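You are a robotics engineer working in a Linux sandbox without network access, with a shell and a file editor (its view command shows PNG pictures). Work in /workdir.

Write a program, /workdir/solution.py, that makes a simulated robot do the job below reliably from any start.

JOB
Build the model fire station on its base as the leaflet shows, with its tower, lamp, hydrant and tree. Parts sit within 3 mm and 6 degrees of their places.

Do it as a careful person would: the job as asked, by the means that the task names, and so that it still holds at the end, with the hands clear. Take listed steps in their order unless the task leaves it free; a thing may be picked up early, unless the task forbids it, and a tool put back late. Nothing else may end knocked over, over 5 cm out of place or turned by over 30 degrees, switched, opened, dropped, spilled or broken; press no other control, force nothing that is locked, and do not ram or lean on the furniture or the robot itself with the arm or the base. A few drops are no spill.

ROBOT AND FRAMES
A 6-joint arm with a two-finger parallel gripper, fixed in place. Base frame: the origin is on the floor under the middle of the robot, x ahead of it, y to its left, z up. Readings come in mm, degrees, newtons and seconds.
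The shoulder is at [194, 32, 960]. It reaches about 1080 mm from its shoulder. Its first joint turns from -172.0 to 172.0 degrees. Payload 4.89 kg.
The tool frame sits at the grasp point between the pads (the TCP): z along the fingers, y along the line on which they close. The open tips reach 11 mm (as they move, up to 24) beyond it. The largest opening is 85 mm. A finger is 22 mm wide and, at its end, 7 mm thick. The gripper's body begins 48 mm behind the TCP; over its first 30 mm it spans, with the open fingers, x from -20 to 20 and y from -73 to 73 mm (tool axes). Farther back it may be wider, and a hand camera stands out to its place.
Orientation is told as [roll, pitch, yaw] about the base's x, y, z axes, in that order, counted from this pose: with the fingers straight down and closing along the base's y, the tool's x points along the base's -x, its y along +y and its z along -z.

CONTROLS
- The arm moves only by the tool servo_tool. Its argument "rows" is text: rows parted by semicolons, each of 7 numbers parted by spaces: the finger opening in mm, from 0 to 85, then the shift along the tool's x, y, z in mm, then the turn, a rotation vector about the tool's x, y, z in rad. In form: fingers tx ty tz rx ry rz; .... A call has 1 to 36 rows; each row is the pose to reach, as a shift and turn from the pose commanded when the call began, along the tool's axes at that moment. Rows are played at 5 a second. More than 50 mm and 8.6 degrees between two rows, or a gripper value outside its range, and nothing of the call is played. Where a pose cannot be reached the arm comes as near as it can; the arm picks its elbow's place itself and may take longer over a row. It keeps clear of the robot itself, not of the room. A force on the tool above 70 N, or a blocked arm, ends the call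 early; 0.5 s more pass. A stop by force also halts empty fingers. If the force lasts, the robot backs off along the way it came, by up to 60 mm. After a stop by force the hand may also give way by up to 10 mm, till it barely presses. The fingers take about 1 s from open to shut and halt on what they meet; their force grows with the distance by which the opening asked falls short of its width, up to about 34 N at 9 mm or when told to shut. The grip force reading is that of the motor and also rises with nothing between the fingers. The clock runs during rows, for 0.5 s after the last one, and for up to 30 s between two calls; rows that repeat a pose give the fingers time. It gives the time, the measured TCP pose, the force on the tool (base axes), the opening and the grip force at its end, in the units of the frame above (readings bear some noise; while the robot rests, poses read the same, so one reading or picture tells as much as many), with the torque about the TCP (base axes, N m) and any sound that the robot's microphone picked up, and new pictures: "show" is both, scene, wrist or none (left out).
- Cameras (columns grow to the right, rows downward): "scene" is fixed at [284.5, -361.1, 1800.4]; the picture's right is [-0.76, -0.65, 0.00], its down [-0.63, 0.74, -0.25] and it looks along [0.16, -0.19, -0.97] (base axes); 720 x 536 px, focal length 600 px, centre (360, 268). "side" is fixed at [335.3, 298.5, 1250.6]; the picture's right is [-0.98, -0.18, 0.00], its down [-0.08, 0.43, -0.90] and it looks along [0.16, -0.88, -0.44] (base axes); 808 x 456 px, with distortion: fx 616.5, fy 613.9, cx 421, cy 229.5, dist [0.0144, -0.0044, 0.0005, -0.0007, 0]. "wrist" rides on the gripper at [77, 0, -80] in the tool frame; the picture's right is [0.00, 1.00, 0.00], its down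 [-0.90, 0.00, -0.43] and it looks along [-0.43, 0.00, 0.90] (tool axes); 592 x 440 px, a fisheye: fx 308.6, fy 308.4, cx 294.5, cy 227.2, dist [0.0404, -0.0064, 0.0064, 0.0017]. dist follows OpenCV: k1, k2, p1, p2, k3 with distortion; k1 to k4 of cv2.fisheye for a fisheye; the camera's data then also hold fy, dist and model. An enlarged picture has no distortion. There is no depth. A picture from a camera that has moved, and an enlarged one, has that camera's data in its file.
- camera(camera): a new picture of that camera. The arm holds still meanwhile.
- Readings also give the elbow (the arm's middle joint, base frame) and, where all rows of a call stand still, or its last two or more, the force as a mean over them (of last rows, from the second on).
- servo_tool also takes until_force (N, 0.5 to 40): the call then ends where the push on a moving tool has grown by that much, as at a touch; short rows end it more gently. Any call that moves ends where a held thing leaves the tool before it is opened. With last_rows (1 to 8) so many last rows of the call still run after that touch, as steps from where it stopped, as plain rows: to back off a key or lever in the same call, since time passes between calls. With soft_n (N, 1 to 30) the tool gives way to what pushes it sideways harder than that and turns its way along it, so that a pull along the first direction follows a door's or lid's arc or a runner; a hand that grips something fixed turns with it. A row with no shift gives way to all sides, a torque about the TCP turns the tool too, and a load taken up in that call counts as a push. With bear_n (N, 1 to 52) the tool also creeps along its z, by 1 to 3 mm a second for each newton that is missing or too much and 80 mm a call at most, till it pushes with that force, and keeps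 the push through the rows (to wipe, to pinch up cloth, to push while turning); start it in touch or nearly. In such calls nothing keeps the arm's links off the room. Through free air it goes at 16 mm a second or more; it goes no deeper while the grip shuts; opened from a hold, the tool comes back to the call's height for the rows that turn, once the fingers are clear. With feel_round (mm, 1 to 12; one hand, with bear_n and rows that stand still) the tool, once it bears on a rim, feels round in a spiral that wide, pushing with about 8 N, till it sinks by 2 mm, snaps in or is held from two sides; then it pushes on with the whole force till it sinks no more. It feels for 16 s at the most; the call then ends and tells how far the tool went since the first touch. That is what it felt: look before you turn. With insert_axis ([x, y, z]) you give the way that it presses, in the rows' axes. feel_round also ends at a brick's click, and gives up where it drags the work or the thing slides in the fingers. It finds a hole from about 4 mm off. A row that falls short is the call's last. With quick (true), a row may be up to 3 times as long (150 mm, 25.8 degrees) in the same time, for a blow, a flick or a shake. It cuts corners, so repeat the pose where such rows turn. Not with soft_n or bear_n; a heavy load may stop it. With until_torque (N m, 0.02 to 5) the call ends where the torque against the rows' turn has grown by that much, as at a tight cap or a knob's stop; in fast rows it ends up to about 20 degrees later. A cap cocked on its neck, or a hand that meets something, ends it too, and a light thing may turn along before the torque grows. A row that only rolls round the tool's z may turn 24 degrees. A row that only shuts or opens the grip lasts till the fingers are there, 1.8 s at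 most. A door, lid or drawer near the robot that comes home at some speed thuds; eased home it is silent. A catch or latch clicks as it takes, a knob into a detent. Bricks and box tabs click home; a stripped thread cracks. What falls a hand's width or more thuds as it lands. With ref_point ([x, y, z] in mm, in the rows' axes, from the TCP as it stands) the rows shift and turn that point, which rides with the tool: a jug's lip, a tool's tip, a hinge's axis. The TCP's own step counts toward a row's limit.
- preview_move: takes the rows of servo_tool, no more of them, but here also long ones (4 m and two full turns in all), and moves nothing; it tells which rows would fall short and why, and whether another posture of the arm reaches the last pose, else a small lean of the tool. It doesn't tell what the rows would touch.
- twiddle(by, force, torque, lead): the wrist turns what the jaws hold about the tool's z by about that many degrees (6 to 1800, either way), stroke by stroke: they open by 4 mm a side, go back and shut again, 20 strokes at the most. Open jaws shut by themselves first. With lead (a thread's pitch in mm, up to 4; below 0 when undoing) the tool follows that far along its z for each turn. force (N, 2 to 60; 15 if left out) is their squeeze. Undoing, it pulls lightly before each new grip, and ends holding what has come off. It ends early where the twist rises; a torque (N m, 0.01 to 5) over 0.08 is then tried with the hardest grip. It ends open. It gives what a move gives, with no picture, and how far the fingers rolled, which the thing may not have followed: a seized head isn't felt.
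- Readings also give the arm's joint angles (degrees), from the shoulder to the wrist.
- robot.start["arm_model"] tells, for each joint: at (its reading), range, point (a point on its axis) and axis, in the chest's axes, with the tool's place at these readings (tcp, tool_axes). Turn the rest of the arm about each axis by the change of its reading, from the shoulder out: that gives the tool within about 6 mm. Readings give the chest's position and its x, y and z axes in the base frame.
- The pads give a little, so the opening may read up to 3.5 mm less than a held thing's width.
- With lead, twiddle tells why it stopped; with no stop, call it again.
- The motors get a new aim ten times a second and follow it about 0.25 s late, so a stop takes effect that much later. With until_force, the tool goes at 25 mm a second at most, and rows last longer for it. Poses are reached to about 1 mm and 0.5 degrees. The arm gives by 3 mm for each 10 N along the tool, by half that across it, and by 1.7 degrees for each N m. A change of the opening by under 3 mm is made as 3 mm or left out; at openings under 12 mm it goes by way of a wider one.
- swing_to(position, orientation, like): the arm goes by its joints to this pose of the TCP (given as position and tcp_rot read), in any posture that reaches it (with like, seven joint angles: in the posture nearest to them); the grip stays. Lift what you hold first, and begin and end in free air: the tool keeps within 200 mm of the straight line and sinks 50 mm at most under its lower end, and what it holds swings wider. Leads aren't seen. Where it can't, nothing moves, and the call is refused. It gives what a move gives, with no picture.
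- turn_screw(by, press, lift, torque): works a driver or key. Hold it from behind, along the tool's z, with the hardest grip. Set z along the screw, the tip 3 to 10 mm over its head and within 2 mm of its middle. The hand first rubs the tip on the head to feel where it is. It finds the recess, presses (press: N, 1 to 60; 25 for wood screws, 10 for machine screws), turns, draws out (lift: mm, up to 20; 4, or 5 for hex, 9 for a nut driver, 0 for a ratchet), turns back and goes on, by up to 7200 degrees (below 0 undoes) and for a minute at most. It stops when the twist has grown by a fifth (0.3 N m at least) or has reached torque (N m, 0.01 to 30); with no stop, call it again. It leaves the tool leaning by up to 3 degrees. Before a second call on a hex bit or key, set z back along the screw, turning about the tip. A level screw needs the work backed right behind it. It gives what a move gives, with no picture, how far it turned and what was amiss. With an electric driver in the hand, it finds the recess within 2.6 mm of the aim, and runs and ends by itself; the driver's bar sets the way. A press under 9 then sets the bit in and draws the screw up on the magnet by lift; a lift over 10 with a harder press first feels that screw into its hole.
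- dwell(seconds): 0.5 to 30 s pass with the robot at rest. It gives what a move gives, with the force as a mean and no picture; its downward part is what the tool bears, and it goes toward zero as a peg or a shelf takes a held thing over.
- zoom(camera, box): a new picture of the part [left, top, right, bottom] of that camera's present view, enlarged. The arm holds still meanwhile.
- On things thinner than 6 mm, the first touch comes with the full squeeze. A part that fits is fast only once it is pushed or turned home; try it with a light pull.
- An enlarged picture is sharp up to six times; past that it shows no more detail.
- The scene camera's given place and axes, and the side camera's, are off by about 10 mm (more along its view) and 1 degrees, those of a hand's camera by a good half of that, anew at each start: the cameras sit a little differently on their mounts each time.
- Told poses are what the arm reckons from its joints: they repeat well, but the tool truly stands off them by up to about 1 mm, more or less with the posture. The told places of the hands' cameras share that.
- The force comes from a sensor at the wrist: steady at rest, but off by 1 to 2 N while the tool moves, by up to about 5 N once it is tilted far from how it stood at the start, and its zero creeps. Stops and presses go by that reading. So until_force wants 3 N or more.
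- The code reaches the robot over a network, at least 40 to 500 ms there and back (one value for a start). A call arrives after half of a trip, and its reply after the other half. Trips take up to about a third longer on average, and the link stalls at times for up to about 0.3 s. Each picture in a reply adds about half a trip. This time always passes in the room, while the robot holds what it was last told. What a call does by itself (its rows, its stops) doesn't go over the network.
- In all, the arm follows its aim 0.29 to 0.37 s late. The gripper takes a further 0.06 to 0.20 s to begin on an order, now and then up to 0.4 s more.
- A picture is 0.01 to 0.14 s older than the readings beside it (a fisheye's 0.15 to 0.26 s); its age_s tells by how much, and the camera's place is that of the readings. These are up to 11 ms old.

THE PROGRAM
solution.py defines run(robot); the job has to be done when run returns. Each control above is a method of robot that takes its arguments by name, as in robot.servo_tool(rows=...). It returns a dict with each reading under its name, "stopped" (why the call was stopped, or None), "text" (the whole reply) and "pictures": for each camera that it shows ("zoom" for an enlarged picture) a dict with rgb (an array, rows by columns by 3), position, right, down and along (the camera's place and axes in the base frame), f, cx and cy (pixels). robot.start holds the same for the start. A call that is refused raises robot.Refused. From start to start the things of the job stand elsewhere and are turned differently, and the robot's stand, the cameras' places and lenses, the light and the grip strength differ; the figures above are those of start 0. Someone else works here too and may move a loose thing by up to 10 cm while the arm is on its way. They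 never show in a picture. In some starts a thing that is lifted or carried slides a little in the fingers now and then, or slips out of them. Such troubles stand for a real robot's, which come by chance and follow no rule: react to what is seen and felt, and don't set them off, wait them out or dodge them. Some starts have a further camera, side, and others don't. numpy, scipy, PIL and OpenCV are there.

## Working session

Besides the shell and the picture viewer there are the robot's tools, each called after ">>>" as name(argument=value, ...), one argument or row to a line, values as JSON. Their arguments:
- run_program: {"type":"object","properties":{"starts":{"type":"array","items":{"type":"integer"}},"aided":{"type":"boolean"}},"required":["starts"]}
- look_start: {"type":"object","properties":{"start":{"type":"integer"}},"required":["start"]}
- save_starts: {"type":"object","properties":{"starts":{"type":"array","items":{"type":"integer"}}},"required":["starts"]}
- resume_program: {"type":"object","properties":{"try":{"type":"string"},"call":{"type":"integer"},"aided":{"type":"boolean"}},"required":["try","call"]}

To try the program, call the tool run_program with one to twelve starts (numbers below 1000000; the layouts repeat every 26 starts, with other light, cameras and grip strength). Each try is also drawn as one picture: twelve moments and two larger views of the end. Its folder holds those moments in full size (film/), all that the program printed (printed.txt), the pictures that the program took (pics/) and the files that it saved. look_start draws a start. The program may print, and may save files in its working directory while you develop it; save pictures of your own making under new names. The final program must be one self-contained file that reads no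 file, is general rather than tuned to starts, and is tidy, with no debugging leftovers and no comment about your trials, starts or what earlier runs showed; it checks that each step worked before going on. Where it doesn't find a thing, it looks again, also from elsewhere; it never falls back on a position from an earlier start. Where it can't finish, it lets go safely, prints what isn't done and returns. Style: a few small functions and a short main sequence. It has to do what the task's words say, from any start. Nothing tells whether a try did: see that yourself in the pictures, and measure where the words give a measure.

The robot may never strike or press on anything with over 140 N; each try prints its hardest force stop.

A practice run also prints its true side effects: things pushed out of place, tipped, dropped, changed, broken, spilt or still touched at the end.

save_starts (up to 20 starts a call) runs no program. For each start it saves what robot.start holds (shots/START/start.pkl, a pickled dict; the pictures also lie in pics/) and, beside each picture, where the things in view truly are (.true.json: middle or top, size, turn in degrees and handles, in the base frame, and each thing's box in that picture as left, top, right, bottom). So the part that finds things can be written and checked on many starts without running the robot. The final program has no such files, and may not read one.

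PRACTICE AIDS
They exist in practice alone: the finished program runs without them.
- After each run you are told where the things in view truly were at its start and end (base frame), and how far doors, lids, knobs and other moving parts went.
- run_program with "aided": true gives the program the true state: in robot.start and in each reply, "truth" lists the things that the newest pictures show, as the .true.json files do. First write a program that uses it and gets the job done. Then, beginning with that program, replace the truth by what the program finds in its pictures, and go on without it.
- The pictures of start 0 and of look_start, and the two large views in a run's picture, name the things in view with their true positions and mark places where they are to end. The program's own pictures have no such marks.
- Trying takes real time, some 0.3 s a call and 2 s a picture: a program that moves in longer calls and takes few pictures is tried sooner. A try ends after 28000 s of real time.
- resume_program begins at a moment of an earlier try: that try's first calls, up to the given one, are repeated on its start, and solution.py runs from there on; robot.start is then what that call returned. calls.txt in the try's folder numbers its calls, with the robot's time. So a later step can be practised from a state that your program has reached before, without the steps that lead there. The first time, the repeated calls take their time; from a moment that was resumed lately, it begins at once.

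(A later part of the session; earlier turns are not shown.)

```bash
cd /workdir && sed -n 1,460p solution.py
```

```text
"""Builds the model fire station: each part is found by fitting its shape to pictures,
picked, measured again in the fingers, lined up over its place and eased home."""
import copy
import functools
import itertools
import operator

import cv2
import numpy as np
from scipy.spatial import ConvexHull, cKDTree
from scipy.spatial.transform import Rotation


class Trouble(Exception):
    """A step did not work out."""


# ---------------------------------------------------------------- poses (4 x 4, mm, degrees)

def pose(xyz=(0, 0, 0), roll=0, pitch=0, yaw=0):
    T = np.eye(4)
    T[:3, :3] = Rotation.from_euler("xyz", [roll, pitch, yaw], degrees=True).as_matrix()
    T[:3, 3] = xyz
    return T


def twist(x):
    """The pose for a shift and a rotation vector."""
    T = np.eye(4)
    T[:3, :3], T[:3, 3] = cv2.Rodrigues(np.array(x[3:6], float))[0], x[:3]
    return T


def untwist(T):
    return np.r_[T[:3, 3], Rotation.from_matrix(T[:3, :3]).as_rotvec()]


def apply(T, points):
    return np.asarray(points) @ T[:3, :3].T + T[:3, 3]


def moved(T, shift):
    T = T.copy()
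    T[:3, 3] += shift
    return T


def unit(v):
    return v / (np.linalg.norm(v, axis=-1, keepdims=True) + 1e-12)


def wrap(angle, period=360):
    return (angle + period / 2) % period - period / 2


def heading(T):
    return np.degrees(np.arctan2(T[1, 0], T[0, 0]))


def lean(T):
    return np.degrees(np.arccos(np.clip(T[2, 2], -1, 1)))


inv, norm, first = np.linalg.inv, np.linalg.norm, operator.itemgetter(0)
UP = np.array([0., 0., 1.])
RANDOM = np.random.default_rng(0)


# ---------------------------------------------------------------- shapes

def block(colour, size, heights, at=(0, 0), taper=1):
    """A box (or a tapering one) as a list of one convex solid."""
    return [(colour, np.array([[at[0] + i * k * size[0] / 2, at[1] + j * k * size[1] / 2, z]
                               for z, k in zip(heights, (1, taper)) for i in (-1, 1) for j in (-1, 1)]))]


def turned(colour, *profiles, at=(0, 0)):
    """One convex solid of revolution for each profile (radius, height, radius, height, ...)."""
    angles = np.arange(20) * np.pi / 10
    return [(colour, np.array([[at[0] + r * np.cos(a), at[1] + r * np.sin(a), z]
                               for r, z in np.reshape(profile, (-1, 2)) for a in angles]))
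            for profile in profiles]


class Shape:
    """A union of convex solids, with points along its edges and over its skin."""

    def __init__(self, solids, spacing=1.5, per_edge=1):
        hulls = [ConvexHull(corners) for _, corners in solids]
        planes = [np.unique(h.equations.round(6), axis=0) for h in hulls]
        self.solids, self.planes = solids, np.vstack(planes)
        self.starts = np.cumsum([0] + [len(p) for p in planes[:-1]])
        self.owner = np.repeat(np.arange(len(hulls)), [len(p) for p in planes])
        self.colours = np.array([colour for colour, _ in solids])
        self.corners = np.vstack([corners for _, corners in solids])
        self.low, self.high = self.corners.min(0), self.corners.max(0)
        self.middle = (self.low + self.high) / 2
        self.radius = norm(self.corners - self.middle, axis=1).max()
        self.edges = np.stack([row for h in hulls for row in self.edge_points(h, spacing, per_edge)], axis=1)
        skins = [self.skin_points(h, 2 * spacing) for h in hulls]
        skin, colours = np.vstack(skins), np.repeat(self.colours, [len(s) for s in skins])
        outside = self.distance(skin[:, :3] + .05 * skin[:, 3:]) > 0
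        self.skin, self.normals, self.skin_colours = skin[outside, :3], skin[outside, 3:], colours[outside]
        self.colour = max(set(colours) - {"dull"}, key=list(self.skin_colours).count, default="dull")

    @staticmethod
    def edge_points(hull, spacing, least):
        """Rows of (point, direction, normal of one face, normal of the other)."""
        normals = hull.equations[:, :3]
        for face, side in np.argwhere(hull.neighbors > np.arange(len(normals))[:, None]):
            other = hull.neighbors[face, side]
            a, b = hull.points[np.delete(hull.simplices[face], side)]
            if normals[face] @ normals[other] < .9999 and norm(b - a) > .22:
                count = max(least, round(norm(b - a) / spacing))
                for k in range(count):
                    yield a + (b - a) * (k + .5) / count, unit(b - a), normals[face], normals[other]

    @staticmethod
    def skin_points(hull, spacing):
        """Rows of (point, normal), spread evenly over the faces."""
        a, b, c = hull.points[hull.simplices].transpose(1, 0, 2)
        area = np.cumsum(norm(np.cross(b - a, c - a), axis=1)) / 2 / spacing ** 2
        k = np.arange(area[-1])
        face, u, v = np.searchsorted(area, k), np.sqrt(k * .7549 % 1)[:, None], (k * .5698 % 1)[:, None]
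        return np.c_[a[face] * (1 - u) + u * (b[face] * v + c[face] * (1 - v)), hull.equations[face, :3]]

    def samples(self, count):
        """Some points of the skin, with their normals and colours."""
        some = np.random.default_rng(0).permutation(len(self.skin))[:count]
        return self.skin[some], self.normals[some], self.skin_colours[some]

    def distance(self, points):
        """About how far each point is from the shape; below 0 inside."""
        points = np.vstack([points.T, np.ones(len(points))])
        return np.min([(planes @ points).max(0) for planes in np.split(self.planes, self.starts[1:])], axis=0)

    def cast(self, eye, rays):
        """How far each ray from the eye runs before it meets the shape, and the plane it meets."""
        slope = rays @ self.planes[:, :3].T + 1e-12
        reach = -(self.planes[:, :3] @ eye + self.planes[:, 3]) / slope
        enter = np.maximum.reduceat(np.where(slope < 0, reach, 0), self.starts, axis=1)
        leave = np.minimum.reduceat(np.where(slope > 0, reach, 1e6), self.starts, axis=1)
        depth = np.where((0 < enter) & (enter < leave), enter, 1e6)
        met = (reach == depth.min(1)[:, None]) & (self.owner == depth.argmin(1)[:, None])
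        return depth.min(1), met.argmax(1)

    def outline(self, eye):
        """The edge points that show from the eye, their directions, and the colours left and right."""
        point, along, one, two = self.edges
        facing = [((eye - point) * n).sum(1) > 0 for n in (one, two)]
        keep = (facing[0] != facing[1]) | (facing[0] & ((one * two).sum(1) < .8))
        point, along = point[keep], along[keep]
        aside = .12 * unit(np.cross(point - eye, along))
        (d1, p1), (d2, p2) = (self.cast(eye, unit(point + s * aside - eye)) for s in (-1, 1))
        c1, c2 = (np.where(d < 1e5, self.colours[self.owner[p]], "") for d, p in ((d1, p1), (d2, p2)))
        differs = (c1 != c2) | (abs(d1 - d2) > 3) | ((self.planes[p1, :3] * self.planes[p2, :3]).sum(1) < .8)
        keep = differs & (abs(np.minimum(d1, d2) - norm(point - eye, axis=1)) < 2.5)
        keep &= ~np.isin(np.where(d1 < d2, c1, c2), ("dull", "table"))
        return point[keep], along[keep], *(np.where(c == "dull", "", c)[keep] for c in (c1, c2))


# ---------------------------------------------------------------- the kit

DECK, SEAT, POST = 19.4, 20, 84                        # the base's plate, where parts rest on it, the posts above it
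LEFT, RIGHT, FRONT, BACK = -105.1, 35.1, -15, 62.2   # lines of the posts on the base
TOWER, TREE, HYDRANT, LAMP = (92.05, 42), (96, -44), (44, -62), (-112, -60)   # the pegs
MIDDLE, BAYS = (LEFT + RIGHT) / 2, ((3 * LEFT + RIGHT) / 4, (LEFT + 3 * RIGHT) / 4)
BOARD, PLATE = (880, 340, 8), (256, 164)
ROUND = 15                                             # the period that stands for "any turn"
ON_END, ON_SIDE, UPSIDE_DOWN = pose(pitch=90), pose(roll=90), pose(roll=180)


class Thing:
    """period: the turn after which it looks the same. falls: how it can lie when it is not upright.
    It belongs at the pose seat on the thing on, and goes depth mm onto its peg or into its slots."""

    def __init__(self, name, shape, period=360, grips=(), falls=(), on=None, seat=None, depth=0, windows=None):
        self.name, self.shape, self.period, self.grips, self.rests = name, shape, period, grips, [pose(), *falls]
        self.turns = np.array([pose(yaw=yaw) for yaw in range(0, 360, period)])
        self.on, self.seat, self.depth, self.windows = on, seat, depth, windows
        self.pose, self.built, self.tries, self.misses = None, on is None, 0, 0

    def corners(self):
        return apply(self.pose, self.shape.corners)

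    def in_place(self, T):
        """Whether at this pose it is well within the tolerances of its place."""
        offset = inv(self.on.pose @ self.seat) @ T
        return (norm(apply(offset, self.shape.middle) - self.shape.middle) < 2.2 and lean(offset) < 4
                and (self.period == ROUND or abs(wrap(heading(offset), self.period)) < 4))

    def alike(self, poses):
        """The poses, and all others at which it looks the same."""
        return np.reshape([T @ self.turns for T in poses], (-1, 4, 4))

    def laid(self, rest, spot, yaw):
        """The pose at which it rests that way with its middle above the spot."""
        T = pose(yaw=yaw) @ rest @ pose(-self.shape.middle)
        return moved(T, spot - UP * apply(T, self.shape.corners)[:, 2].min())

    def levelled(self, T, floor):
        """The pose nearest T at which it stands or lies level on the floor."""
        rest = min(self.alike(self.rests), key=lambda R: round(lean(T @ inv(R))))
        middle = apply(T, self.shape.middle)
        return self.laid(rest, np.r_[middle[:2], floor(middle)], heading(T @ inv(rest)))


def grip(point, width, bite, **turn):
    """A way to hold a part: the pads close on the point, along y unless turned, their tips bite mm past it."""
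    return pose(point, **turn), width, bite


def make_board():
    solids = block("dark", np.subtract(BOARD[:2], 3), (-.3, 0)) + block("dull", BOARD[:2], (-BOARD[2], -.3))
    return Thing("board", Shape(solids + block("table", np.add(BOARD[:2], 70), (-9, -BOARD[2])), 4), 180)


def make_leaflet():
    """The room that the leaflet on its stand takes up behind the board, in the board's axes."""
    corners = [(x, y, z) for x in (-310, 310) for y, z in ((186, -8), (352, 262), (395, -8))]
    return Thing("leaflet", Shape([("printed", np.array(corners))], 6))


def make_holder(T):
    holder = Thing("holder", Shape([block("tan", (36, 6), (0, 11), (0, y))[0] for y in (6.5, -6.5)]))
    holder.pose = T
    return holder


def post(x, y, height, slots):
    solids = block("cream", (13.1, 13.1), (DECK, DECK + height), (x, y))
    for (dx, dy), side in itertools.product(slots, (-5, 5)):
        solids += block("cream", (4.9, 3.1) if dx else (3.1, 4.9), (DECK, DECK + height),
                        (x + 9 * dx + side * dy, y + 9 * dy + side * dx))
    return solids


def make_base():
    solids = block("dull", PLATE, (0, DECK - .3)) + block("paving", (250.4, 158.4), (DECK - .3, DECK))
    solids += block("lawn", (56.1, 64.1), (DECK - .2, DECK + .1), (94.1, -44.1))
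    for x in BAYS:
        solids += block("road", (52, 55.1), (DECK - .2, DECK + .1), (x, -50.5))
        solids += block("yellow", (1.9, 46.2), (DECK, DECK + .2), (x, -51))
    for (x, dx), (y, dy) in itertools.product(((LEFT, 1), (RIGHT, -1)), ((FRONT, 1), (BACK, -1))):
        solids += post(x, y, POST, [(dx, 0), (0, dy)])
    solids += post(MIDDLE, FRONT, 52, [(1, 0), (-1, 0)]) + block("cream", (13.6, 13.6), (DECK, DECK + 9.1), TOWER)
    for at, z, radius, shank, tip, height in (
            ((LEFT, FRONT), DECK + POST, 2.8, 2.9, 1.3, 5.8), ((RIGHT, BACK), DECK + POST, 2.8, 2.9, 1.3, 5.8),
            (TREE, DECK, 4.05, 5.6, 2.5, 8), (HYDRANT, DECK, 2.1, 3.5, 1, 6), (LAMP, DECK, 3.1, 5, 1.5, 8.2)):
        solids += turned("cream", (radius, z, radius, z + shank, tip, z + height), at=at)
    return Thing("base", Shape(solids, 2))


def make_wall(base, name, at, yaw, colour, length, height, bite, window_columns, window_height):
    """Walls are held by their faces; the grips across their edges are for one that lies flat."""
    along = 0, length / 2 - 24, 24 - length / 2
    grips = [grip((x, 0, z), 6, bite) for z in (height - bite, bite) for x in along]
    if length < 80:
        grips += [grip((0, 3, k * height), length, 4.5, yaw=turn) for k in (.25, .5, .75) for turn in (90, -90)]
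    grips += [grip((x, 3, height / 2 - .15), height, 4.5, roll=turn) for x in along for turn in (90, -90)]
    windows = [block(colour, (7, .1), (window_height - 3, window_height + 3), at)[0]
               for at in itertools.product(window_columns, (-3, 3))]
    return Thing(name, Shape(block(colour, (length, 5.9), (0, height - .3)), per_edge=16), 180, grips,
                 [ON_END, ON_SIDE, UPSIDE_DOWN], base, pose(at + SEAT * UP, yaw=yaw), POST - at[2], Shape(windows, .7))


def make_walls(base):
    side = (FRONT + BACK) / 2
    short, door = ("brick", 63, 84, 16, (-4, 4), 33), ("red", 56, 52, 13, (-16, -5.5, 5.5, 16), 42)
    return [make_wall(base, "long wall", (MIDDLE, BACK, 0), 0, "brick", 126, 84, 16, (-38, 0, 38), 33),
            make_wall(base, "left wall", (LEFT, side, 0), 90, *short),
            make_wall(base, "right wall", (RIGHT, side, 0), 90, *short),
            make_wall(base, "left door", (BAYS[0], FRONT, 0), 0, *door),
            make_wall(base, "right door", (BAYS[1], FRONT, 0), 0, *door),
            make_wall(base, "name wall", (MIDDLE, FRONT, 52), 0, "brick", 126, 32, 9, (-28, 0, 28), 6)]


def make_roof(base):
    solids = block("slate", (162, 98.6), (0, 8.2)) + block("slate", (67, 25.5), (8.2, 23.5))
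    solids += block("slate", (69.5, 27.3), (23.5, 25))
    for side in (-1, 1):
        solids += block("cream", (163.15, 3.45), (4.6, 8.3), (0, side * 48.3))
        solids += block("cream", (3.45, 100.05), (4.6, 8.3), (side * 79.85, 0))
    grips = [grip((x, 0, 18), 28, 8) for x in (0, 23, -23)] + [grip((0, 0, 18), 69.8, 8, yaw=90)]
    return Thing("roof", Shape(solids, 2), 180, grips, [UPSIDE_DOWN],
                 base, pose((MIDDLE, (FRONT + BACK) / 2, SEAT + POST)), 6)


def make_tower(base):
    solids = block("cream", (38, 38), (0, 7.6)) + block("brick", (38, 38), (7.6, 98.4))
    solids += block("cream", (38, 38), (98.4, 103.6)) + block("cream", (11.5, 11.5), (103.6, 110.2))
    tower = Thing("tower", Shape(solids), 90, [grip((0, 0, 85), 38, 13)], [ON_SIDE], base, pose((*TOWER, SEAT)), 9.2)
    solids = block("white", (34, 34), (0, 8.05)) + block("white", (34, 34), (25.5, 30.1))
    solids += block("cream", (11.4, 11.4), (30.1, 36.8))
    for at in itertools.product((-13.75, 13.75), repeat=2):
        solids += block("white", (5.4, 5.4), (8.05, 25.5), at)
    belfry = Thing("belfry", Shape(solids, 1), 90, [grip((0, 0, 17), 34, 14)], [ON_SIDE, UPSIDE_DOWN],
                   tower, pose((0, 0, 104.2)), 7)
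    solids = block("teal", (39.9, 39.9), (0, 9)) + block("teal", (37.9, 37.9), (9, 34.9), taper=.04)
    solids += turned("dull", (.8, 34.9, 1.9, 36.3, .4, 40.4))
    spire = Thing("spire", Shape(solids, 1), 90, [grip((x, 0, 6), 40, 4.7) for x in (0, 9, -9)], [pose(roll=122)],
                  belfry, pose((0, 0, 30.5)), 7)
    return [tower, belfry, spire]


def make_street(base):
    tree = turned("brown", (11.2, 0, 11.2, 2.5), (6.5, 2.5, 6.5, 11, 3.5, 16), (3.5, 16, 3.5, 24))
    tree += turned("green", (8, 23, 15, 28, 18.2, 38, 17, 50, 12.8, 60, 8.1, 66, 4.05, 69.5))
    hydrant = turned("yellow", (6.6, 0, 6.6, 1.3), (5.1, 1.3, 5.1, 10.7), (6.3, 10.7, 6.3, 11.8),
                     (4.6, 11.8, 3.1, 15.2), (1.15, 15.2, 1.15, 17))
    lamp = turned("blue", (8.6, 0, 8.6, 2.4), (5.65, 2.4, 5.65, 10.9, 2.3, 14.1), (2.3, 14.1, 1.8, 49.9),
                  (7.05, 63, 7.05, 63.8, .5, 68.8)) + turned("cream", (2.3, 49.9, 6.05, 52.4, 6.05, 63))
    return [Thing(name, shape, ROUND, [hold], [pose(roll=roll)], base, pose((*peg, SEAT)), depth)
            for name, shape, hold, roll, peg, depth in (
                ("tree", Shape(tree, 1), grip((0, 0, 40), 34.3, 18), 79, TREE, 8),
                ("hydrant", Shape(hydrant, .7), grip((0, 0, 10), 12, 8), 91, HYDRANT, 6),
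                ("lamp", Shape(lamp, .8), grip((0, 0, 58), 13, 16), 91, LAMP, 8.2))]


# ---------------------------------------------------------------- the arm

DOWN = pose(pitch=180)   # the tool with its fingers straight down
OPEN, STRETCH = 85, 808  # the widest opening; the most that is asked of the arm from shoulder to wrist


def tips(opening):
    """How far the finger tips reach past the tool's point."""
    return np.sqrt(57.15 ** 2 - (opening / 2 - 5.5) ** 2) - 33.15


@functools.lru_cache(None)
def hand(opening):
    """The gripper and its camera, in the tool's axes."""
    tip, span = tips(opening), 130 + opening / 4
    solids = block("dull", (40, span), (-95, -54)) + block("dull", (80, 80), (-150, -68))
    solids += block("dull", (25, 40), (-110, -60), (-47.5, 0)) + block("dull", (65, 32), (-115, -68), (72.5, 0))
    for side, (wide, thick, gap, heights) in itertools.product((-1, 1), (
            (22, 7.5, opening, (tip - 8, tip)), (22, 14, opening, (tip - 38, tip - 8)),
            (39, 36, opening, (tip - 55, tip - 36)), (40, span / 2 - 4, 8, (-55, tip - 52)))):
        solids += block("dull", (wide, thick), heights, (0, side * (gap + thick) / 2))
    return Shape(solids, 20, 9)


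def camera_pose(picture):
    T = pose(picture["position"])
    T[:3, :3] = Rotation.from_matrix(np.c_[picture["right"], picture["down"], picture["along"]]).as_matrix()
    return T


class Arm:
    """Keeps the pose last asked for (aim) and the pose last read (tool)."""

    def __init__(self, robot):
        self.robot, self.lens, self.mounts = robot, robot.start["pictures"]["wrist"], []
        self.shoulder = np.add(robot.start["chest position"], robot.start["arm_model"]["point"][0])
        self.read(robot.start)
        self.aim, self.opening = self.tool, OPEN

    def read(self, reply):
        """The camera's place is told more finely than the tool's, so it is preferred."""
        self.tool, self.width = pose(reply["position"], *reply["tcp_rot"]) @ DOWN, reply["grip_width"]
        self.squeeze = reply["grasp_force"]
        self.holding = self.squeeze > 6 and self.width > 2
        if "wrist" in reply.get("pictures", {}):
            camera = camera_pose(reply["pictures"]["wrist"])
            self.mounts.append(untwist(inv(self.tool) @ camera))
            self.mount = twist(np.median(self.mounts[:12], axis=0))
            self.tool = camera @ inv(self.mount)

    def joints(self, T):
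        """Swing, how far out and up the wrist is from the shoulder, and the wrist's three angles."""
        x, y, _ = apply(T, (0, 0, -242)) - self.shoulder
        swing = np.degrees(np.arctan2(y, x) - np.arcsin(min(1, 134 / np.hypot(x, y))))
        local = inv(pose(self.shoulder, yaw=swing)) @ T @ DOWN
        pitch, roll, spin = Rotation.from_matrix(local[:3, :3]).as_euler("YXZ")
        out, _, up = apply(local, (0, 0, 242))
        return np.r_[swing, out - 100 * np.cos(pitch), up + 100 * np.sin(pitch), np.degrees([pitch, roll, spin])]

    def frames(self, q):
        """The two wrist frames and the tool for such joints."""
        inner = pose(self.shoulder, yaw=q[0]) @ pose((q[1], 134, q[2]), pitch=q[3])
        outer = inner @ pose((100, 0, 0), roll=q[4])
        return inner, outer, outer @ pose((0, 0, -242), yaw=q[5]) @ DOWN

    def reaches(self, T):
        swing, out, up, pitch, roll, spin = self.joints(T)
        return (-100 < swing < 60 and out > 130 and 190 < np.hypot(out, up) < STRETCH
                and -70 < pitch < 48 and abs(roll) < 55 and abs(spin) < 170)

    def links(self, T):
        """Middles of balls, 70 mm in radius, that cover the wrist and the end of the forearm."""
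        inner, outer, _ = self.frames(self.joints(T))
        return np.vstack([apply(inner, [(-20, 0, 0), (40, 0, 0), (0, -60, 0), (0, -110, 0), (0, -150, 0)]),
                          apply(outer, [(0, 0, 20), (0, 0, -40), (0, 0, -90)])])

    def raised(self, q, need):
        """The joints that lift the tool by need(tool), drawn in where the arm is too short for that."""
        up = q[2] + max(0, need(self.frames(q)[2]))
        return np.r_[q[0], min(q[1], np.sqrt((STRETCH + 3) ** 2 - up ** 2)), up, q[3:]]

    def above(self, T, need):
        return self.frames(self.raised(self.joints(T), need))[2]

    def play(self, poses, **options):
        """Runs through the poses. False if the arm was stopped or fell short."""
        for k in range(0, len(poses), 36):
            batch = poses[k:k + 36]
            rows = [" ".join(f"{v:.5f}" for v in (self.opening, *untwist(inv(self.aim) @ T))) for T in batch]
            reply = self.robot.servo_tool(rows=";".join(rows), **options)
            self.read(reply)
            if reply["stopped"] or "out of reach" in reply["text"] or norm((self.tool - batch[-1])[:3, 3]) > 8:
                self.aim = self.tool
                return False
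            drift = untwist(inv(batch[-1]) @ self.tool) * ("until_force" not in options)
            self.aim = batch[-1] @ twist(drift / 4)
        return True

    def grip(self, opening, **options):
        self.opening = min(opening, OPEN)
        self.play([self.aim] * 3, **options)

    def clasp(self, width):
        """Closes on a part of that width. Some are brittle, so all but the walls get the lightest firm grip."""
        self.grip(width + 4)
        for opening in [width - 2.4, width - 5.5, width - 8.6] if width > 9 else [0]:
            self.grip(opening, show="wrist")
            if self.squeeze > 9:
                break
        return self.holding and abs(self.width - width) < 3.5

    def slide(self, goal, step=20, **options):
        """A straight move, step mm a row."""
        way = untwist(inv(self.aim) @ goal)
        count = int(max(norm(way[:3]) / step, norm(way[3:]) / .1)) + 1
        return self.play([self.aim @ twist(way * min(1, k / count)) for k in range(1, count + 2)], **options)

    def travel(self, goal, need, step):
        """Up as far as needed, across and down to the goal, step mm a row."""
        start, end, rows = self.joints(self.aim), self.joints(goal), [self.aim]
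        way = np.array([start, *(self.raised(q, need) for q in np.linspace(start, end, 60)), end])
        way[:, 2] = np.minimum(np.maximum.accumulate(way[:, 2]), np.maximum.accumulate(way[::-1, 2])[::-1])
        for k, (a, b) in enumerate(zip(way, way[1:])):
            for _, _, T in map(self.frames, np.linspace(a, b, 2 + int(abs(b - a) @ (5, .3, .3, 2, 2, 1)))):
                change = untwist(inv(rows[-1]) @ T)
                if norm(change[:3]) > step or norm(change[3:]) > .04 + step / 500:
                    rows.append(T)
            if k in (0, len(way) - 3):
                rows += [T, T]
        if not self.play(rows[1:] + [goal] * 2, show="wrist"):
            raise Trouble("the arm was stopped on its way, or lost what it held")

    def settle(self, goal, error, tries=10):
        """The arm lands a little off each time; lands anew until error(tool) is below 1."""
        self.slide(goal, show="wrist")
        for attempt in range(tries):
            if error(self.tool) < 1 + attempt / tries:
                return
            away = apply(pose(yaw=self.joints(goal)[0]), (1, 1, 1))
            aside = moved(goal, 3 * away) @ twist(np.r_[0, 0, 0, .02 * away @ goal[:3, :3]])
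            self.play([aside, aside, goal, goal], show="wrist")
```

```bash
cd /workdir && sed -n 460,920p solution.py
```

```text
            self.play([aside, aside, goal, goal], show="wrist")


# ---------------------------------------------------------------- pictures

PALETTE = {   # log(red / green), log(blue / green) and log(brightness) with the board as grey, and their spreads
    "dark": (0, 0, 3.8, .04, .05, .4), "road": (.02, -.01, 4.46, .03, .04, .2),
    "slate": (-.07, .06, 4.5, .025, .035, .3), "paving": (.03, -.08, 4.9, .02, .03, .25),
    "white": (.01, -.05, 5.05, .02, .03, .45), "table": (.04, -.115, 5.15, .03, .04, .25),
    "cream": (.05, -.16, 4.9, .03, .06, .45), "tan": (.2, -.35, 4.6, .06, .1, .4),
    "brown": (.23, -.25, 3.8, .05, .08, .3), "brick": (.44, -.22, 4.35, .16, .09, .4),
    "red": (1.05, -.17, 4.5, .25, .18, .5), "yellow": (.19, -1.1, 4.9, .07, .4, .45),
    "green": (-.4, -.63, 4.3, .08, .12, .35), "lawn": (-.23, -.55, 4.6, .06, .1, .25),
    "teal": (-.58, -.14, 4.55, .12, .06, .35), "blue": (-.35, .33, 4.4, .14, .1, .4)}


def likeness(rgb, dtype=np.float32):
    """For each colour of the palette, from 0 to 1, how well it explains the pixels beside the one that does best."""
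    red, green, blue = np.moveaxis(np.log(rgb + 4), -1, 0)
    features = red - green, blue - green, np.maximum(np.maximum(red, green), blue)
    misfits = [4 + sum(((f - c[k]) / c[k + 3]) ** 2 for k, f in enumerate(features)) for c in PALETTE.values()]
    least = functools.reduce(np.minimum, misfits)
    return {colour: dtype((least / misfit) ** 2) for colour, misfit in zip(PALETTE, misfits)}


def suits(colours, likenesses):
    """The likeness of each row of pixels to the colour named for that row."""
    result = np.zeros_like(likenesses["dark"])
    for colour in set(colours) & set(PALETTE):
        result[colours == colour] = likenesses[colour][colours == colour]
    return result


def akin(own, colour):
    """Whether a solid of its own colour may pass for that colour."""
    if own not in PALETTE:
        return own == "printed"
    one, two = np.array([PALETTE[own], PALETTE[colour]])
    return all(abs(one - two)[:3] < 1.6 * (one + two)[3:])


def in_sight(eye, points, screens):
    """Which points are not behind one of the screens (shape, pose)."""
    rays, depth = unit(points - eye), norm(points - eye, axis=1)
    seen = np.ones(len(points), bool)
    for shape, T in screens:
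        near = seen & (norm(np.cross(apply(T, shape.middle) - eye, rays), axis=1) < shape.radius)
        if near.any():
            seen[near] = shape.cast(apply(inv(T), eye), rays[near] @ T[:3, :3])[0] > depth[near] - 1.5
    return seen


class View:
    """An undistorted picture, the camera's pose, and where the hand was."""

    def __init__(self, picture, arm, gain, correction=np.eye(4), scale=1):
        self.pose = camera_pose(picture) @ correction
        self.f, self.centre = picture["f"] * scale, np.array([picture["cx"], picture["cy"]]) - .5
        self.image = cv2.GaussianBlur(np.float32(picture["rgb"]), (0, 0), .9)
        self.hand, self.clipped = (hand(round(arm.width)), arm.tool), self.image > 248
        self.amplify(gain)

    def amplify(self, gain):
        """Scales red, green and blue. Where one was overexposed, it is taken to be as bright as the others."""
        self.image *= gain
        self.image = np.where(self.clipped, self.image.max(2, keepdims=True), self.image)

    @property
    def eye(self):
        return self.pose[:3, 3]

    def likenesses(self):
        return likeness(self.image, np.float16)

    def pixels(self, points):
        local = (points - self.eye) @ self.pose[:3, :3]
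        return np.float32(local[..., :2] / np.maximum(local[..., 2:], 1) * self.f + self.centre)

    def sample(self, points):
        return cv2.remap(self.image, self.pixels(points), None, cv2.INTER_LINEAR, borderMode=cv2.BORDER_REPLICATE)

    def shows(self, points, things):
        """Which points are in the picture and not behind the hand or one of the things."""
        pixels = self.pixels(points)
        seen = ((pixels > 3) & (pixels < np.subtract(self.image.shape[1::-1], 4))).all(1)
        seen[seen] = in_sight(self.eye, points[seen], [self.hand] + [(t.shape, t.pose) for t in things])
        return seen

    def skin(self, shape, T, others):
        """What the picture holds where the shape should show, the colours due there, and the share not hidden."""
        points, normals, colours = shape.samples(400)
        points = apply(T, points)
        front = (normals @ T[:3, :3].T * unit(self.eye - points)).sum(1) * (colours != "dull") > .15
        front[front] = in_sight(self.eye, points[front], [(shape, T)])
        seen = front & self.shows(points, others)
        return self.sample(points[None])[0, seen], colours[seen], seen.sum() / max(1, front.sum())

    def evidence(self, colour, others, discount):
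        """A map that is above 0 where the colour shows, else below; less so where known things explain or hide it."""
        hidden, explained = np.zeros((2, *self.image.shape[:2]), np.uint8)
        for shape, T in [self.hand] + [(t.shape, t.pose) for t in others]:
            for own, corners in shape.solids:
                (length, _, height), corners = np.ptp(corners, axis=0), apply(T, corners)
                backdrop = length > 200 or height < 1
                if ((corners - self.eye) @ self.pose[:3, 2]).min() > 1:
                    outline = cv2.convexHull(np.int32(self.pixels(corners)))
                    for mask in itertools.compress((hidden, explained), (not backdrop, akin(own, colour))):
                        cv2.polylines(cv2.fillConvexPoly(mask, outline, 1), [outline], True, 1, 4)
        found = np.float32(self.likenesses[colour]) - .45
        return np.float32(found * np.where(found > 0, 1 - discount * explained, 1 - .6 * hidden))


# ---------------------------------------------------------------- finding shapes in pictures

def anneal(merit, tries, steps, keep):
    """Breeds ever closer variants of the best tries; gives the best of all."""
    for scale in (1, .7, .45, .25, .12, .06):
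        merits = np.concatenate([merit(tries[k:k + 600]) for k in range(0, len(tries), 600)])
        best = tries[np.argsort(-merits)[:keep]]
        tries = np.vstack([best, RANDOM.choice(best, 500) + RANDOM.normal(size=(500, len(steps))) * steps * scale])
    return tries[np.argmax(merit(tries))]


def search(shape, views, others, floor, allowed, rest=np.eye(4), tilt=0, discount=1):
    """By colours alone, the rough pose of a shape that rests that way on the floor; or None.
    It may lean by up to tilt degrees, and be propped up by as many millimetres."""
    def unpack(tries):
        """A try is x, y, the rise above the floor and three angles."""
        return (tries[..., :3] + UP * (floor(tries[..., :3]) + height)[..., None],
                Rotation.from_euler("XYZ", tries[..., 3:], degrees=True).as_matrix())

    def merit(tries):
        (middles, turns), total = unpack(tries), np.zeros(len(tries))
        at, facing = points @ turns.transpose(0, 2, 1) + middles[:, None], normals @ turns.transpose(0, 2, 1)
        for view, evidence in zip(views, maps):
            sight = view.eye - middles
            pixels, area = view.pixels(at), (facing @ sight[..., None])[..., 0].clip(0)
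            for name in names:
                found = cv2.remap(evidence[name], np.ascontiguousarray(pixels[:, colours == name]), None, 0)
                total += (found * area[:, colours == name]).sum(1) / norm(sight, axis=1) ** 3 / found.shape[1] ** .5
        return total - (~allowed(middles) | (abs(tries[:, 2]) > tilt))

    points, normals, colours = shape.samples(160)
    rest = rest @ pose(-shape.middle)
    points, normals, height = apply(rest, points), normals @ rest[:3, :3].T, -apply(rest, shape.corners)[:, 2].min()
    names = sorted(sorted(set(colours) & set(PALETTE)), key=lambda name: -np.sum(colours == name))
    maps, seeds = [{name: view.evidence(name, others, discount) for name in names} for view in views], []
    for view, evidence in zip(views, maps):
        pixels = (np.argwhere(cv2.blur(evidence[names[0]], (3, 3)) > .35)[:, ::-1] - view.centre) / view.f
        rays = np.c_[pixels, np.ones(len(pixels))] @ view.pose[:3, :3].T
        rise = RANDOM.uniform(0, tilt, (len(pixels), 1))
        spots = view.eye + rays * (floor(view.eye) + height + rise - view.eye[2]) / rays[:, 2:]
        seeds.append(np.c_[spots[:, :2], rise])
    seeds, count = np.vstack(seeds)[allowed(np.vstack(seeds))], 2500 + 50 * tilt
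    if len(seeds):
        tries = np.c_[RANDOM.choice(seeds, count), RANDOM.uniform(-1, 1, (count, 3)) * (tilt, tilt, 180)]
        T, steps = np.eye(4), [shape.radius / 5] * 2 + [min(tilt, 15)] * 3 + [12]
        T[:3, 3], T[:3, :3] = unpack(anneal(merit, tries, steps, 25))
        return T @ rest


def slopes(frame, points, across):
    """How far each point goes across its edge for a shift and a turn in the frame."""
    return np.c_[across @ frame[:3, :3], np.cross(points - frame[:3, 3], across) @ frame[:3, :3]]


class Edges:
    """For each point of a shape's outline, how much a line across it looks like that edge, step by step."""
    STEPS = np.arange(-14, 15)

    def __init__(self, shape, T, views, others, reach):
        rows = [self.scan(shape, T, view, others, reach) for view in views]
        self.points, self.across, self.step, self.by_camera, g, suited = map(np.concatenate, zip(*rows))
        peaks = (g >= np.roll(g, 1, 1)) & (g > np.roll(g, -1, 1)) & (g > 2) & (abs(self.STEPS) < 13)
        self.contrast, self.strength = g, peaks * g / (g + 6) * (.15 + .85 * suited)

    def scan(self, shape, T, view, others, reach):
        points, along, left, right = shape.outline(apply(inv(T), view.eye))
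        seen = view.shows(apply(T, points), others)
        points, along, left, right = apply(T, points[seen]), along[seen] @ T[:3, :3].T, left[seen], right[seen]
        across, pixel = unit(np.cross(points - view.eye, along)), norm(points - view.eye, axis=1) / view.f
        step = np.maximum(reach / 12, pixel / 2)
        lines = points[:, None] + (step[:, None] * self.STEPS)[..., None] * across[:, None]
        contrast = suited = np.ones(lines.shape[:2])
        if seen.any():
            rgb = sum(view.sample(lines + (k * pixel[:, None] * along)[:, None]) for k in (-1.5, 0, 1.5)) / 3
            contrast, likenesses = 2 * norm(np.gradient(rgb, axis=1), axis=2), likeness(rgb)
            for own, other, anchor in ((left, right, 4), (right, left, 0)):
                side = np.where((own == "")[:, None], 1 - .7 * suits(other, likenesses), suits(own, likenesses))
                suited = suited * cv2.filter2D(side, -1, (np.arange(5) != anchor)[None] / 4, anchor=(anchor, 0))
        by_lens = -((points - view.eye) @ view.pose[:3, 2]) * (across @ view.pose[:3, 2])
        return points, across, step, np.c_[-slopes(view.pose, points, across), by_lens], contrast, suited

    def nearest(self, expected):
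        """The offset of the edge that best suits each expected one, and its weight."""
        reach = np.maximum(.8, 3 * self.step)
        near = np.exp(-((self.step[:, None] * self.STEPS - expected[:, None]) / reach[:, None]) ** 2)
        rows, best = np.arange(len(near)), (self.strength * near).argmax(1)
        a, b, c = (self.contrast[rows, best + k] for k in (-1, 0, 1))
        offset = (self.STEPS[best] + np.clip((a - c) / (a - 2 * b + c - 1e-6), -1, 1) / 2) * self.step
        return offset, self.strength[rows, best] / (1 + (2 * (offset - expected) / reach) ** 2) ** 2

    def best_change(self, slope, doubt):
        """The change of pose, within about the doubt, that lays most of the outline on edges."""
        strength = cv2.GaussianBlur(self.strength, (7, 1), 1)
        rows = RANDOM.permutation(len(strength))[:600]

        def merit(tries):
            bins = np.clip(np.rint(tries @ slope[rows].T / self.step[rows]).astype(int) + 14, 0, 28)
            return strength[rows, bins].sum(1) * np.exp(-((tries / doubt) ** 2).sum(1) / 100)

        steps = np.minimum(doubt, 4 * np.median(self.step) / np.sqrt((slope ** 2).mean(0) + 1e-9))
        return anneal(merit, np.zeros((1, len(doubt))), steps, 8)


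def spread(x, y, z, roll, pitch, yaw):
    return np.r_[x, y, z, np.radians([roll, pitch, yaw])] + 1e-6


def fit(shape, T, views, others, doubt, reach, pivot=None, camera_doubt=(1e-7,) * 7):
    """The pose near T at which the shape's outline lies on the pictures' edges, and how well it does (0 to 1).
    doubt tells how far T may be off about the pivot, or else about its middle.
    With camera_doubt (mount and lens), the views are corrected too."""
    frame = pose(apply(T, shape.middle)) if pivot is None else pivot
    doubt, total, quality = np.r_[doubt, camera_doubt], np.zeros(13), 0
    for reach in [reach / 2.2 ** k for k in range(5) if reach / 2.2 ** k > 1.5] + [1, 1]:
        edges = Edges(shape, T, views, others, reach)
        if len(edges.points) < 8:
            return T, 0
        slope = np.c_[slopes(frame, edges.points, edges.across), edges.by_camera]
        x = edges.best_change(slope, doubt) if reach > 1 else np.zeros(13)
        for _ in range(6):
            offset, weight = edges.nearest(slope @ x)
            weighted = slope.T * weight / (.4 ** 2 + (2 * edges.step) ** 2)
            x = np.linalg.solve(weighted @ slope + np.diag(doubt ** -2), weighted @ offset - total / doubt ** 2)
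        T, total, quality = frame @ twist(x[:6]) @ inv(frame) @ T, total + x, np.minimum(5 * weight, 1).mean()
        for view in views:
            view.pose, view.f = view.pose @ twist(x[6:12]), view.f * (1 + x[12])
    return T, quality


def colour_match(shape, T, views, others):
    """How well the shape's colours show at this pose (0 to 1), and how much of it is in the best of the views."""
    rgb, colours, shown = zip(*(view.skin(shape, T, others) for view in views))
    match = suits(np.concatenate(colours), likeness(np.concatenate(rgb)))
    return match.sum() / max(1, len(match)), max(shown)


# ---------------------------------------------------------------- the bench: what stands where

SIGHT = unit(np.array([-.3, 0, .95]))   # a line of sight of the hand's camera that is clear of the fingers
TABLE = 740                             # about the height of a work table; the board's is measured
HEADROOM = 125                          # above the board: higher than any loose part
FAINT, LIKELY, CERTAIN = .1, .35, .66   # scores of a match


def over(thing, size, points, margin=0):
    return (abs(apply(inv(thing.pose), points)[..., :2]) < np.divide(size[:2], 2) + margin).all(-1)


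class Bench:
    def __init__(self, robot):
        self.robot, self.arm = robot, Arm(robot)
        self.gain, self.correction, self.scale = 1, np.eye(4), 1
        self.board, self.base, self.leaflet = make_board(), make_base(), make_leaflet()
        self.walls, self.fixtures = make_walls(self.base), [self.leaflet]
        self.parts = [*self.walls, make_roof(self.base), *make_tower(self.base), *make_street(self.base)]

    def things(self, *but):
        return [t for t in (self.base, *self.parts, *self.fixtures) if t.pose is not None and t not in but]

    def put(self, thing, T):
        """Notes a thing's pose; what is built onto it goes along."""
        for part in self.parts:
            if part.built and part.on is thing:
                self.put(part, T @ inv(thing.pose) @ part.pose)
        thing.pose = T

    def ground(self, points, margin=0):
        """The height of the board or the table under the points."""
        return self.board.pose[2, 3] - BOARD[2] * ~over(self.board, BOARD, points, margin)

    def floor(self, points):
        """The same, with the base's plate."""
        return np.where(over(self.base, PLATE, points), self.base.pose[2, 3] + SEAT, self.ground(points))

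    def cloud(self, things):
        return cKDTree(np.vstack([apply(t.pose, np.vstack([t.shape.skin, t.shape.edges[0][::2]])) for t in things]))

    def gap(self, T, opening, cloud):
        """The room between a cloud of points and the hand and wrist."""
        shape, links = hand(opening), self.arm.links(T)
        near = cloud.data
        for axis in (2, 0, 1):
            along = near @ T[:3, axis] - T[:3, 3] @ T[:3, axis]
            near = near[(along > shape.low[axis] - 20) & (along < shape.high[axis] + 20)]
        near = apply(inv(T), near)
        return min(shape.distance(near).min(initial=20), cloud.query(links)[0].min() - 70,
                   (links[:, 2] - self.ground(links)).min() - 70)

    def headway(self, load=(), low=False):
        """A function for how far the tool must rise from a pose to be above all things, or if low, those under it."""
        def cells(points):
            return tuple(np.int32(points[:, :2].T // 10 + 200))

        def need(T):
            points = np.vstack([apply(T, body), self.arm.links(T) - 75 * UP])
            return (tops[cells(points)] - points[:, 2]).max()

        body, level = np.vstack([hand(OPEN).edges[0], hand(0).edges[0], *load]), self.board.pose[2, 3]
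        ceiling = max([level + HEADROOM] + [t.corners()[:, 2].max() + 25 for t in self.things(*self.fixtures)])
        tops, known = np.full((400, 400), level + 20 if low else ceiling), self.cloud(self.things()).data
        np.maximum.at(tops, cells(known), known[:, 2] + 20)
        tops = cv2.dilate(tops, np.ones((5, 5)))
        return need

    def travel(self, goal):
        self.arm.travel(goal, self.headway(), 40)

    def approach(self, goal, load=(), low=False):
        """Travels to above the goal, slowly with a load, then goes down feeling for anything in the way."""
        need = self.headway(load, low)
        self.arm.travel(self.arm.above(goal, need), need, 14 if load else 40)
        if need(goal) > 1 and not self.arm.slide(goal, until_force=8, show="wrist"):
            raise Trouble("something was in the way")

    def withdraw(self):
        """Sets down what is still held, and rises clear of everything."""
        arm = self.arm
        if arm.holding:
            arm.slide(moved(arm.aim, -250 * UP), 2, until_force=5)
            arm.grip(arm.width + 10)
        arm.slide(arm.above(arm.aim, self.headway()), 30)
        arm.opening = OPEN

    def look(self, points, margin=15):
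        """An enlarged picture from the hand's camera that holds the points."""
        lens, local = self.arm.lens, apply(inv(self.arm.tool @ self.arm.mount @ self.correction), points)
        angle = np.arctan2(norm(local[:, :2], axis=1), local[:, 2])[:, None]
        pixels = unit(local[:, :2]) * angle * (1 + lens["dist"][0] * angle ** 2) * lens["f"] + (lens["cx"], lens["cy"])
        full, margin = np.array(lens["rgb"].shape[1::-1]), margin * lens["f"] / norm(local, axis=1).min()
        low, high = np.clip(pixels.min(0) - margin, 0, full), np.clip(pixels.max(0) + margin, 0, full)
        size = int(np.clip(max(high - low), 100, full[1]))
        left, top = (int(v) for v in np.clip((low + high - size) / 2, 0, full - size))
        reply = self.robot.zoom(camera="wrist", box=[left, top, left + size, top + size])
        return View(reply["pictures"]["zoom"], self.arm, self.gain, self.correction, self.scale)

    def vantage(self, points, normals, distance, screens=(), taken=(), slant=25, spin=False):
        """A free pose of the tool from which the points show well, and from another side than in the views taken;
        with spin, also with the camera the other way round."""
        arm, middle, choices = self.arm, points.mean(0), []
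        swing = arm.joints(pose(middle) @ DOWN)[0]
        for yaw, pitch, roll, extra in itertools.product(range(-165, 180, 30), (-40, -20, 0, 20, 45),
                                                         (0, -30, 30), (0, 50)):
            T = pose((0, 0, 0), roll, pitch, swing + yaw) @ DOWN
            sight = apply(T, SIGHT)
            eye = middle - (distance + extra) * sight
            T = moved(T, eye - apply(T, arm.mount[:3, 3]))
            if arm.reaches(T) and apply(T, hand(OPEN).corners)[:, 2].min() > self.board.pose[2, 3] + HEADROOM:
                cost = (norm(arm.joints(T)[3:] - arm.joints(arm.aim)[3:]) / 150 + extra / 100
                        + abs(np.degrees(np.arccos(-sight[2])) - slant) / 25 - 4 * abs(normals @ sight).mean()
                        + sum(4 * np.exp(-norm(unit(middle - view.eye) - sight) ** 2 / .25)
                              + 1.5 * spin * view.pose[:3, 0] @ T[:3, 1] for view in taken))
                choices.append((cost, eye, T))
        best, cloud = (np.inf, None), self.cloud(self.things())
        for cost, eye, T in sorted(choices, key=first):
            if cost < best[0] and self.gap(T, OPEN, cloud) > 15:
                hidden = np.mean(~in_sight(eye, points, [(t.shape, t.pose) for t in screens]))
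                best = min(best, (cost + 5 * hidden, T), key=first)
        if best[1] is None:
            raise Trouble("there is no place to look from")
        return best[1]

    def inspect(self, thing, count, views=(), distance=220, margin=15, spin=False):
        """Adds close pictures of a thing from further sides to the views."""
        (points, normals, _), T, views = thing.shape.samples(100), thing.pose, list(views)
        for _ in range(count):
            self.travel(self.vantage(apply(T, points), normals @ T[:3, :3].T, distance, self.things(thing), views,
                                     spin=spin))
            views.append(self.look(thing.corners(), margin))
        return views

    def look_down(self, middle, slant=0):
        """A wide picture from high above a point, looking across the board by that slant."""
        patch = middle + np.array([(i, j, 0) for i in (-230, 230) for j in (-230, 230)])
        facing = (self.board.pose @ pose(roll=slant))[:3, 2] * (5 if slant else 1)
        self.travel(self.vantage(patch, facing, 370, slant=abs(slant)))
        return self.look(patch, 0)

    def overview(self, slant=18):
        """Pictures of the whole board, from its two long sides in turn, so that no wall is only seen edge on."""
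        return [self.look_down(apply(self.board.pose, (x, -15, 0)), slant * (-1) ** k)
                for k, x in enumerate(np.linspace(325, -325, 6))]

    def as_known(self, middle):
        """Whether every part's place is known, and a new picture shows the things round that point still there."""
        views = [self.look_down(np.r_[middle[:2], self.board.pose[2, 3]])]
        seen = [colour_match(t.shape, t.pose, views, self.things(t)) for t in self.things(*self.fixtures)]
        return len(seen) > len(self.parts) and all(match > .3 or shown < .5 for match, shown in seen)

    def possible(self, thing, T):
        """From 0 to 1: a thing rests on something, and is neither sunk into the ground nor inside another."""
        shape, skin, inside = thing.shape, apply(T, thing.shape.skin), 0
        if not thing.on or thing.on.pose is not None and norm((thing.on.pose @ thing.seat - T)[:3, 3]) < 8:
            return 1
        heights = skin[:, 2] - self.ground(skin, -4)
        gap, sunk = heights.min(), np.mean((heights < -3) & over(self.board, BOARD, skin, 20))
        for other in self.things(thing, self.leaflet):
            points = apply(inv(T) @ other.pose, other.shape.skin - 2 * other.shape.normals)
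            distances = shape.distance(points[norm(points - shape.middle, axis=1) < shape.radius + 10])
            gap, inside = distances.min(initial=gap), inside + np.sum(distances < -.7)
        return (gap < 10 and sunk < .03) / (1 + (inside / 40) ** 2)

    def score(self, thing, T, quality, views):
        """How likely the thing is at T: its edges and colours show, and not just those of a like thing behind it."""
        others, points = self.things(thing), apply(T, thing.shape.samples(100)[0])
        match, shown = colour_match(thing.shape, T, views, others)
        like = [t for t in self.things(thing, self.base, self.leaflet) if akin(t.shape.colour, thing.shape.colour)]
        fresh = (sum(view.shows(3 * points - 2 * view.eye, like).sum() for view in views)
                 / max(1, sum(view.shows(points, []).sum() for view in views)))
        return quality * match * min(1, .2 + 2 * shown) * min(1, .4 + 1.5 * fresh) * self.possible(thing, T)

    def refine(self, thing, T, views, floor):
        """A score and the exact pose for a rough one; the thing rests level unless the pictures say otherwise."""
        def scored(start, doubt, reach):
            self.put(thing, start)
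            T, quality = fit(thing.shape, start, views, self.things(thing), doubt, reach)
            return self.score(thing, T, quality, views), T

        tilt = 1 if thing is self.base else 8
        score, T = scored(T, spread(5, 5, 4, tilt, tilt, 10), 8)
        if FAINT < score < CERTAIN:
            score, T = max((score, T), scored(T, spread(5, 5, 5, tilt, tilt, 10), 12), key=first)
        return max((score - .06, T), scored(thing.levelled(T, floor), spread(5, 5, .2, 0, 0, 5), 6), key=first)

    def guesses(self, thing, views, floor, wrong, level):
        """Rough poses: where the thing was, where it belongs, then anywhere but at the wrong spots:
        upright or lying on the board, or else also leaning or beside the board."""
        def allowed(margin, tried, points):
            far = [norm((points - spot)[:, :2], axis=1) > share * thing.shape.radius
                   for share, spots in ((1, wrong), (.5, tried)) for spot in spots]
            return over(self.board, BOARD, points, margin) & np.all(far, axis=0)

        yield thing.pose
        if thing.on and thing.on.pose is not None:
            yield thing.on.pose @ thing.seat
        others, tried = self.things(thing) if thing.on else [], []
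        for _ in range(3):
            if (T := search(thing.shape, views, others, floor, functools.partial(allowed, 5, tried))) is not None:
                tried.append(T[:3, 3])
                yield T
        region = functools.partial(allowed, 5 if level else 90, [])
        for tilt, discount in [(0, 1)] if level else ((0, 1), (10, 1), (35, 1), (120, 1), (35, .7), (120, .7)):
            for rest in thing.rests[1:3] if level else (thing.rests * 3)[:3]:
                yield search(thing.shape, views, others, floor, region, rest, tilt, discount)

    def find(self, thing, views, least=LIKELY, level=False):
        """Searches the views for a thing, upright or fallen. If it is there, notes its pose and gives its score."""
        best, wrong, floor = (least, thing.pose), [], self.ground if thing is self.base else self.floor
        for T in self.guesses(thing, views, floor, wrong, level or thing is self.base):
```

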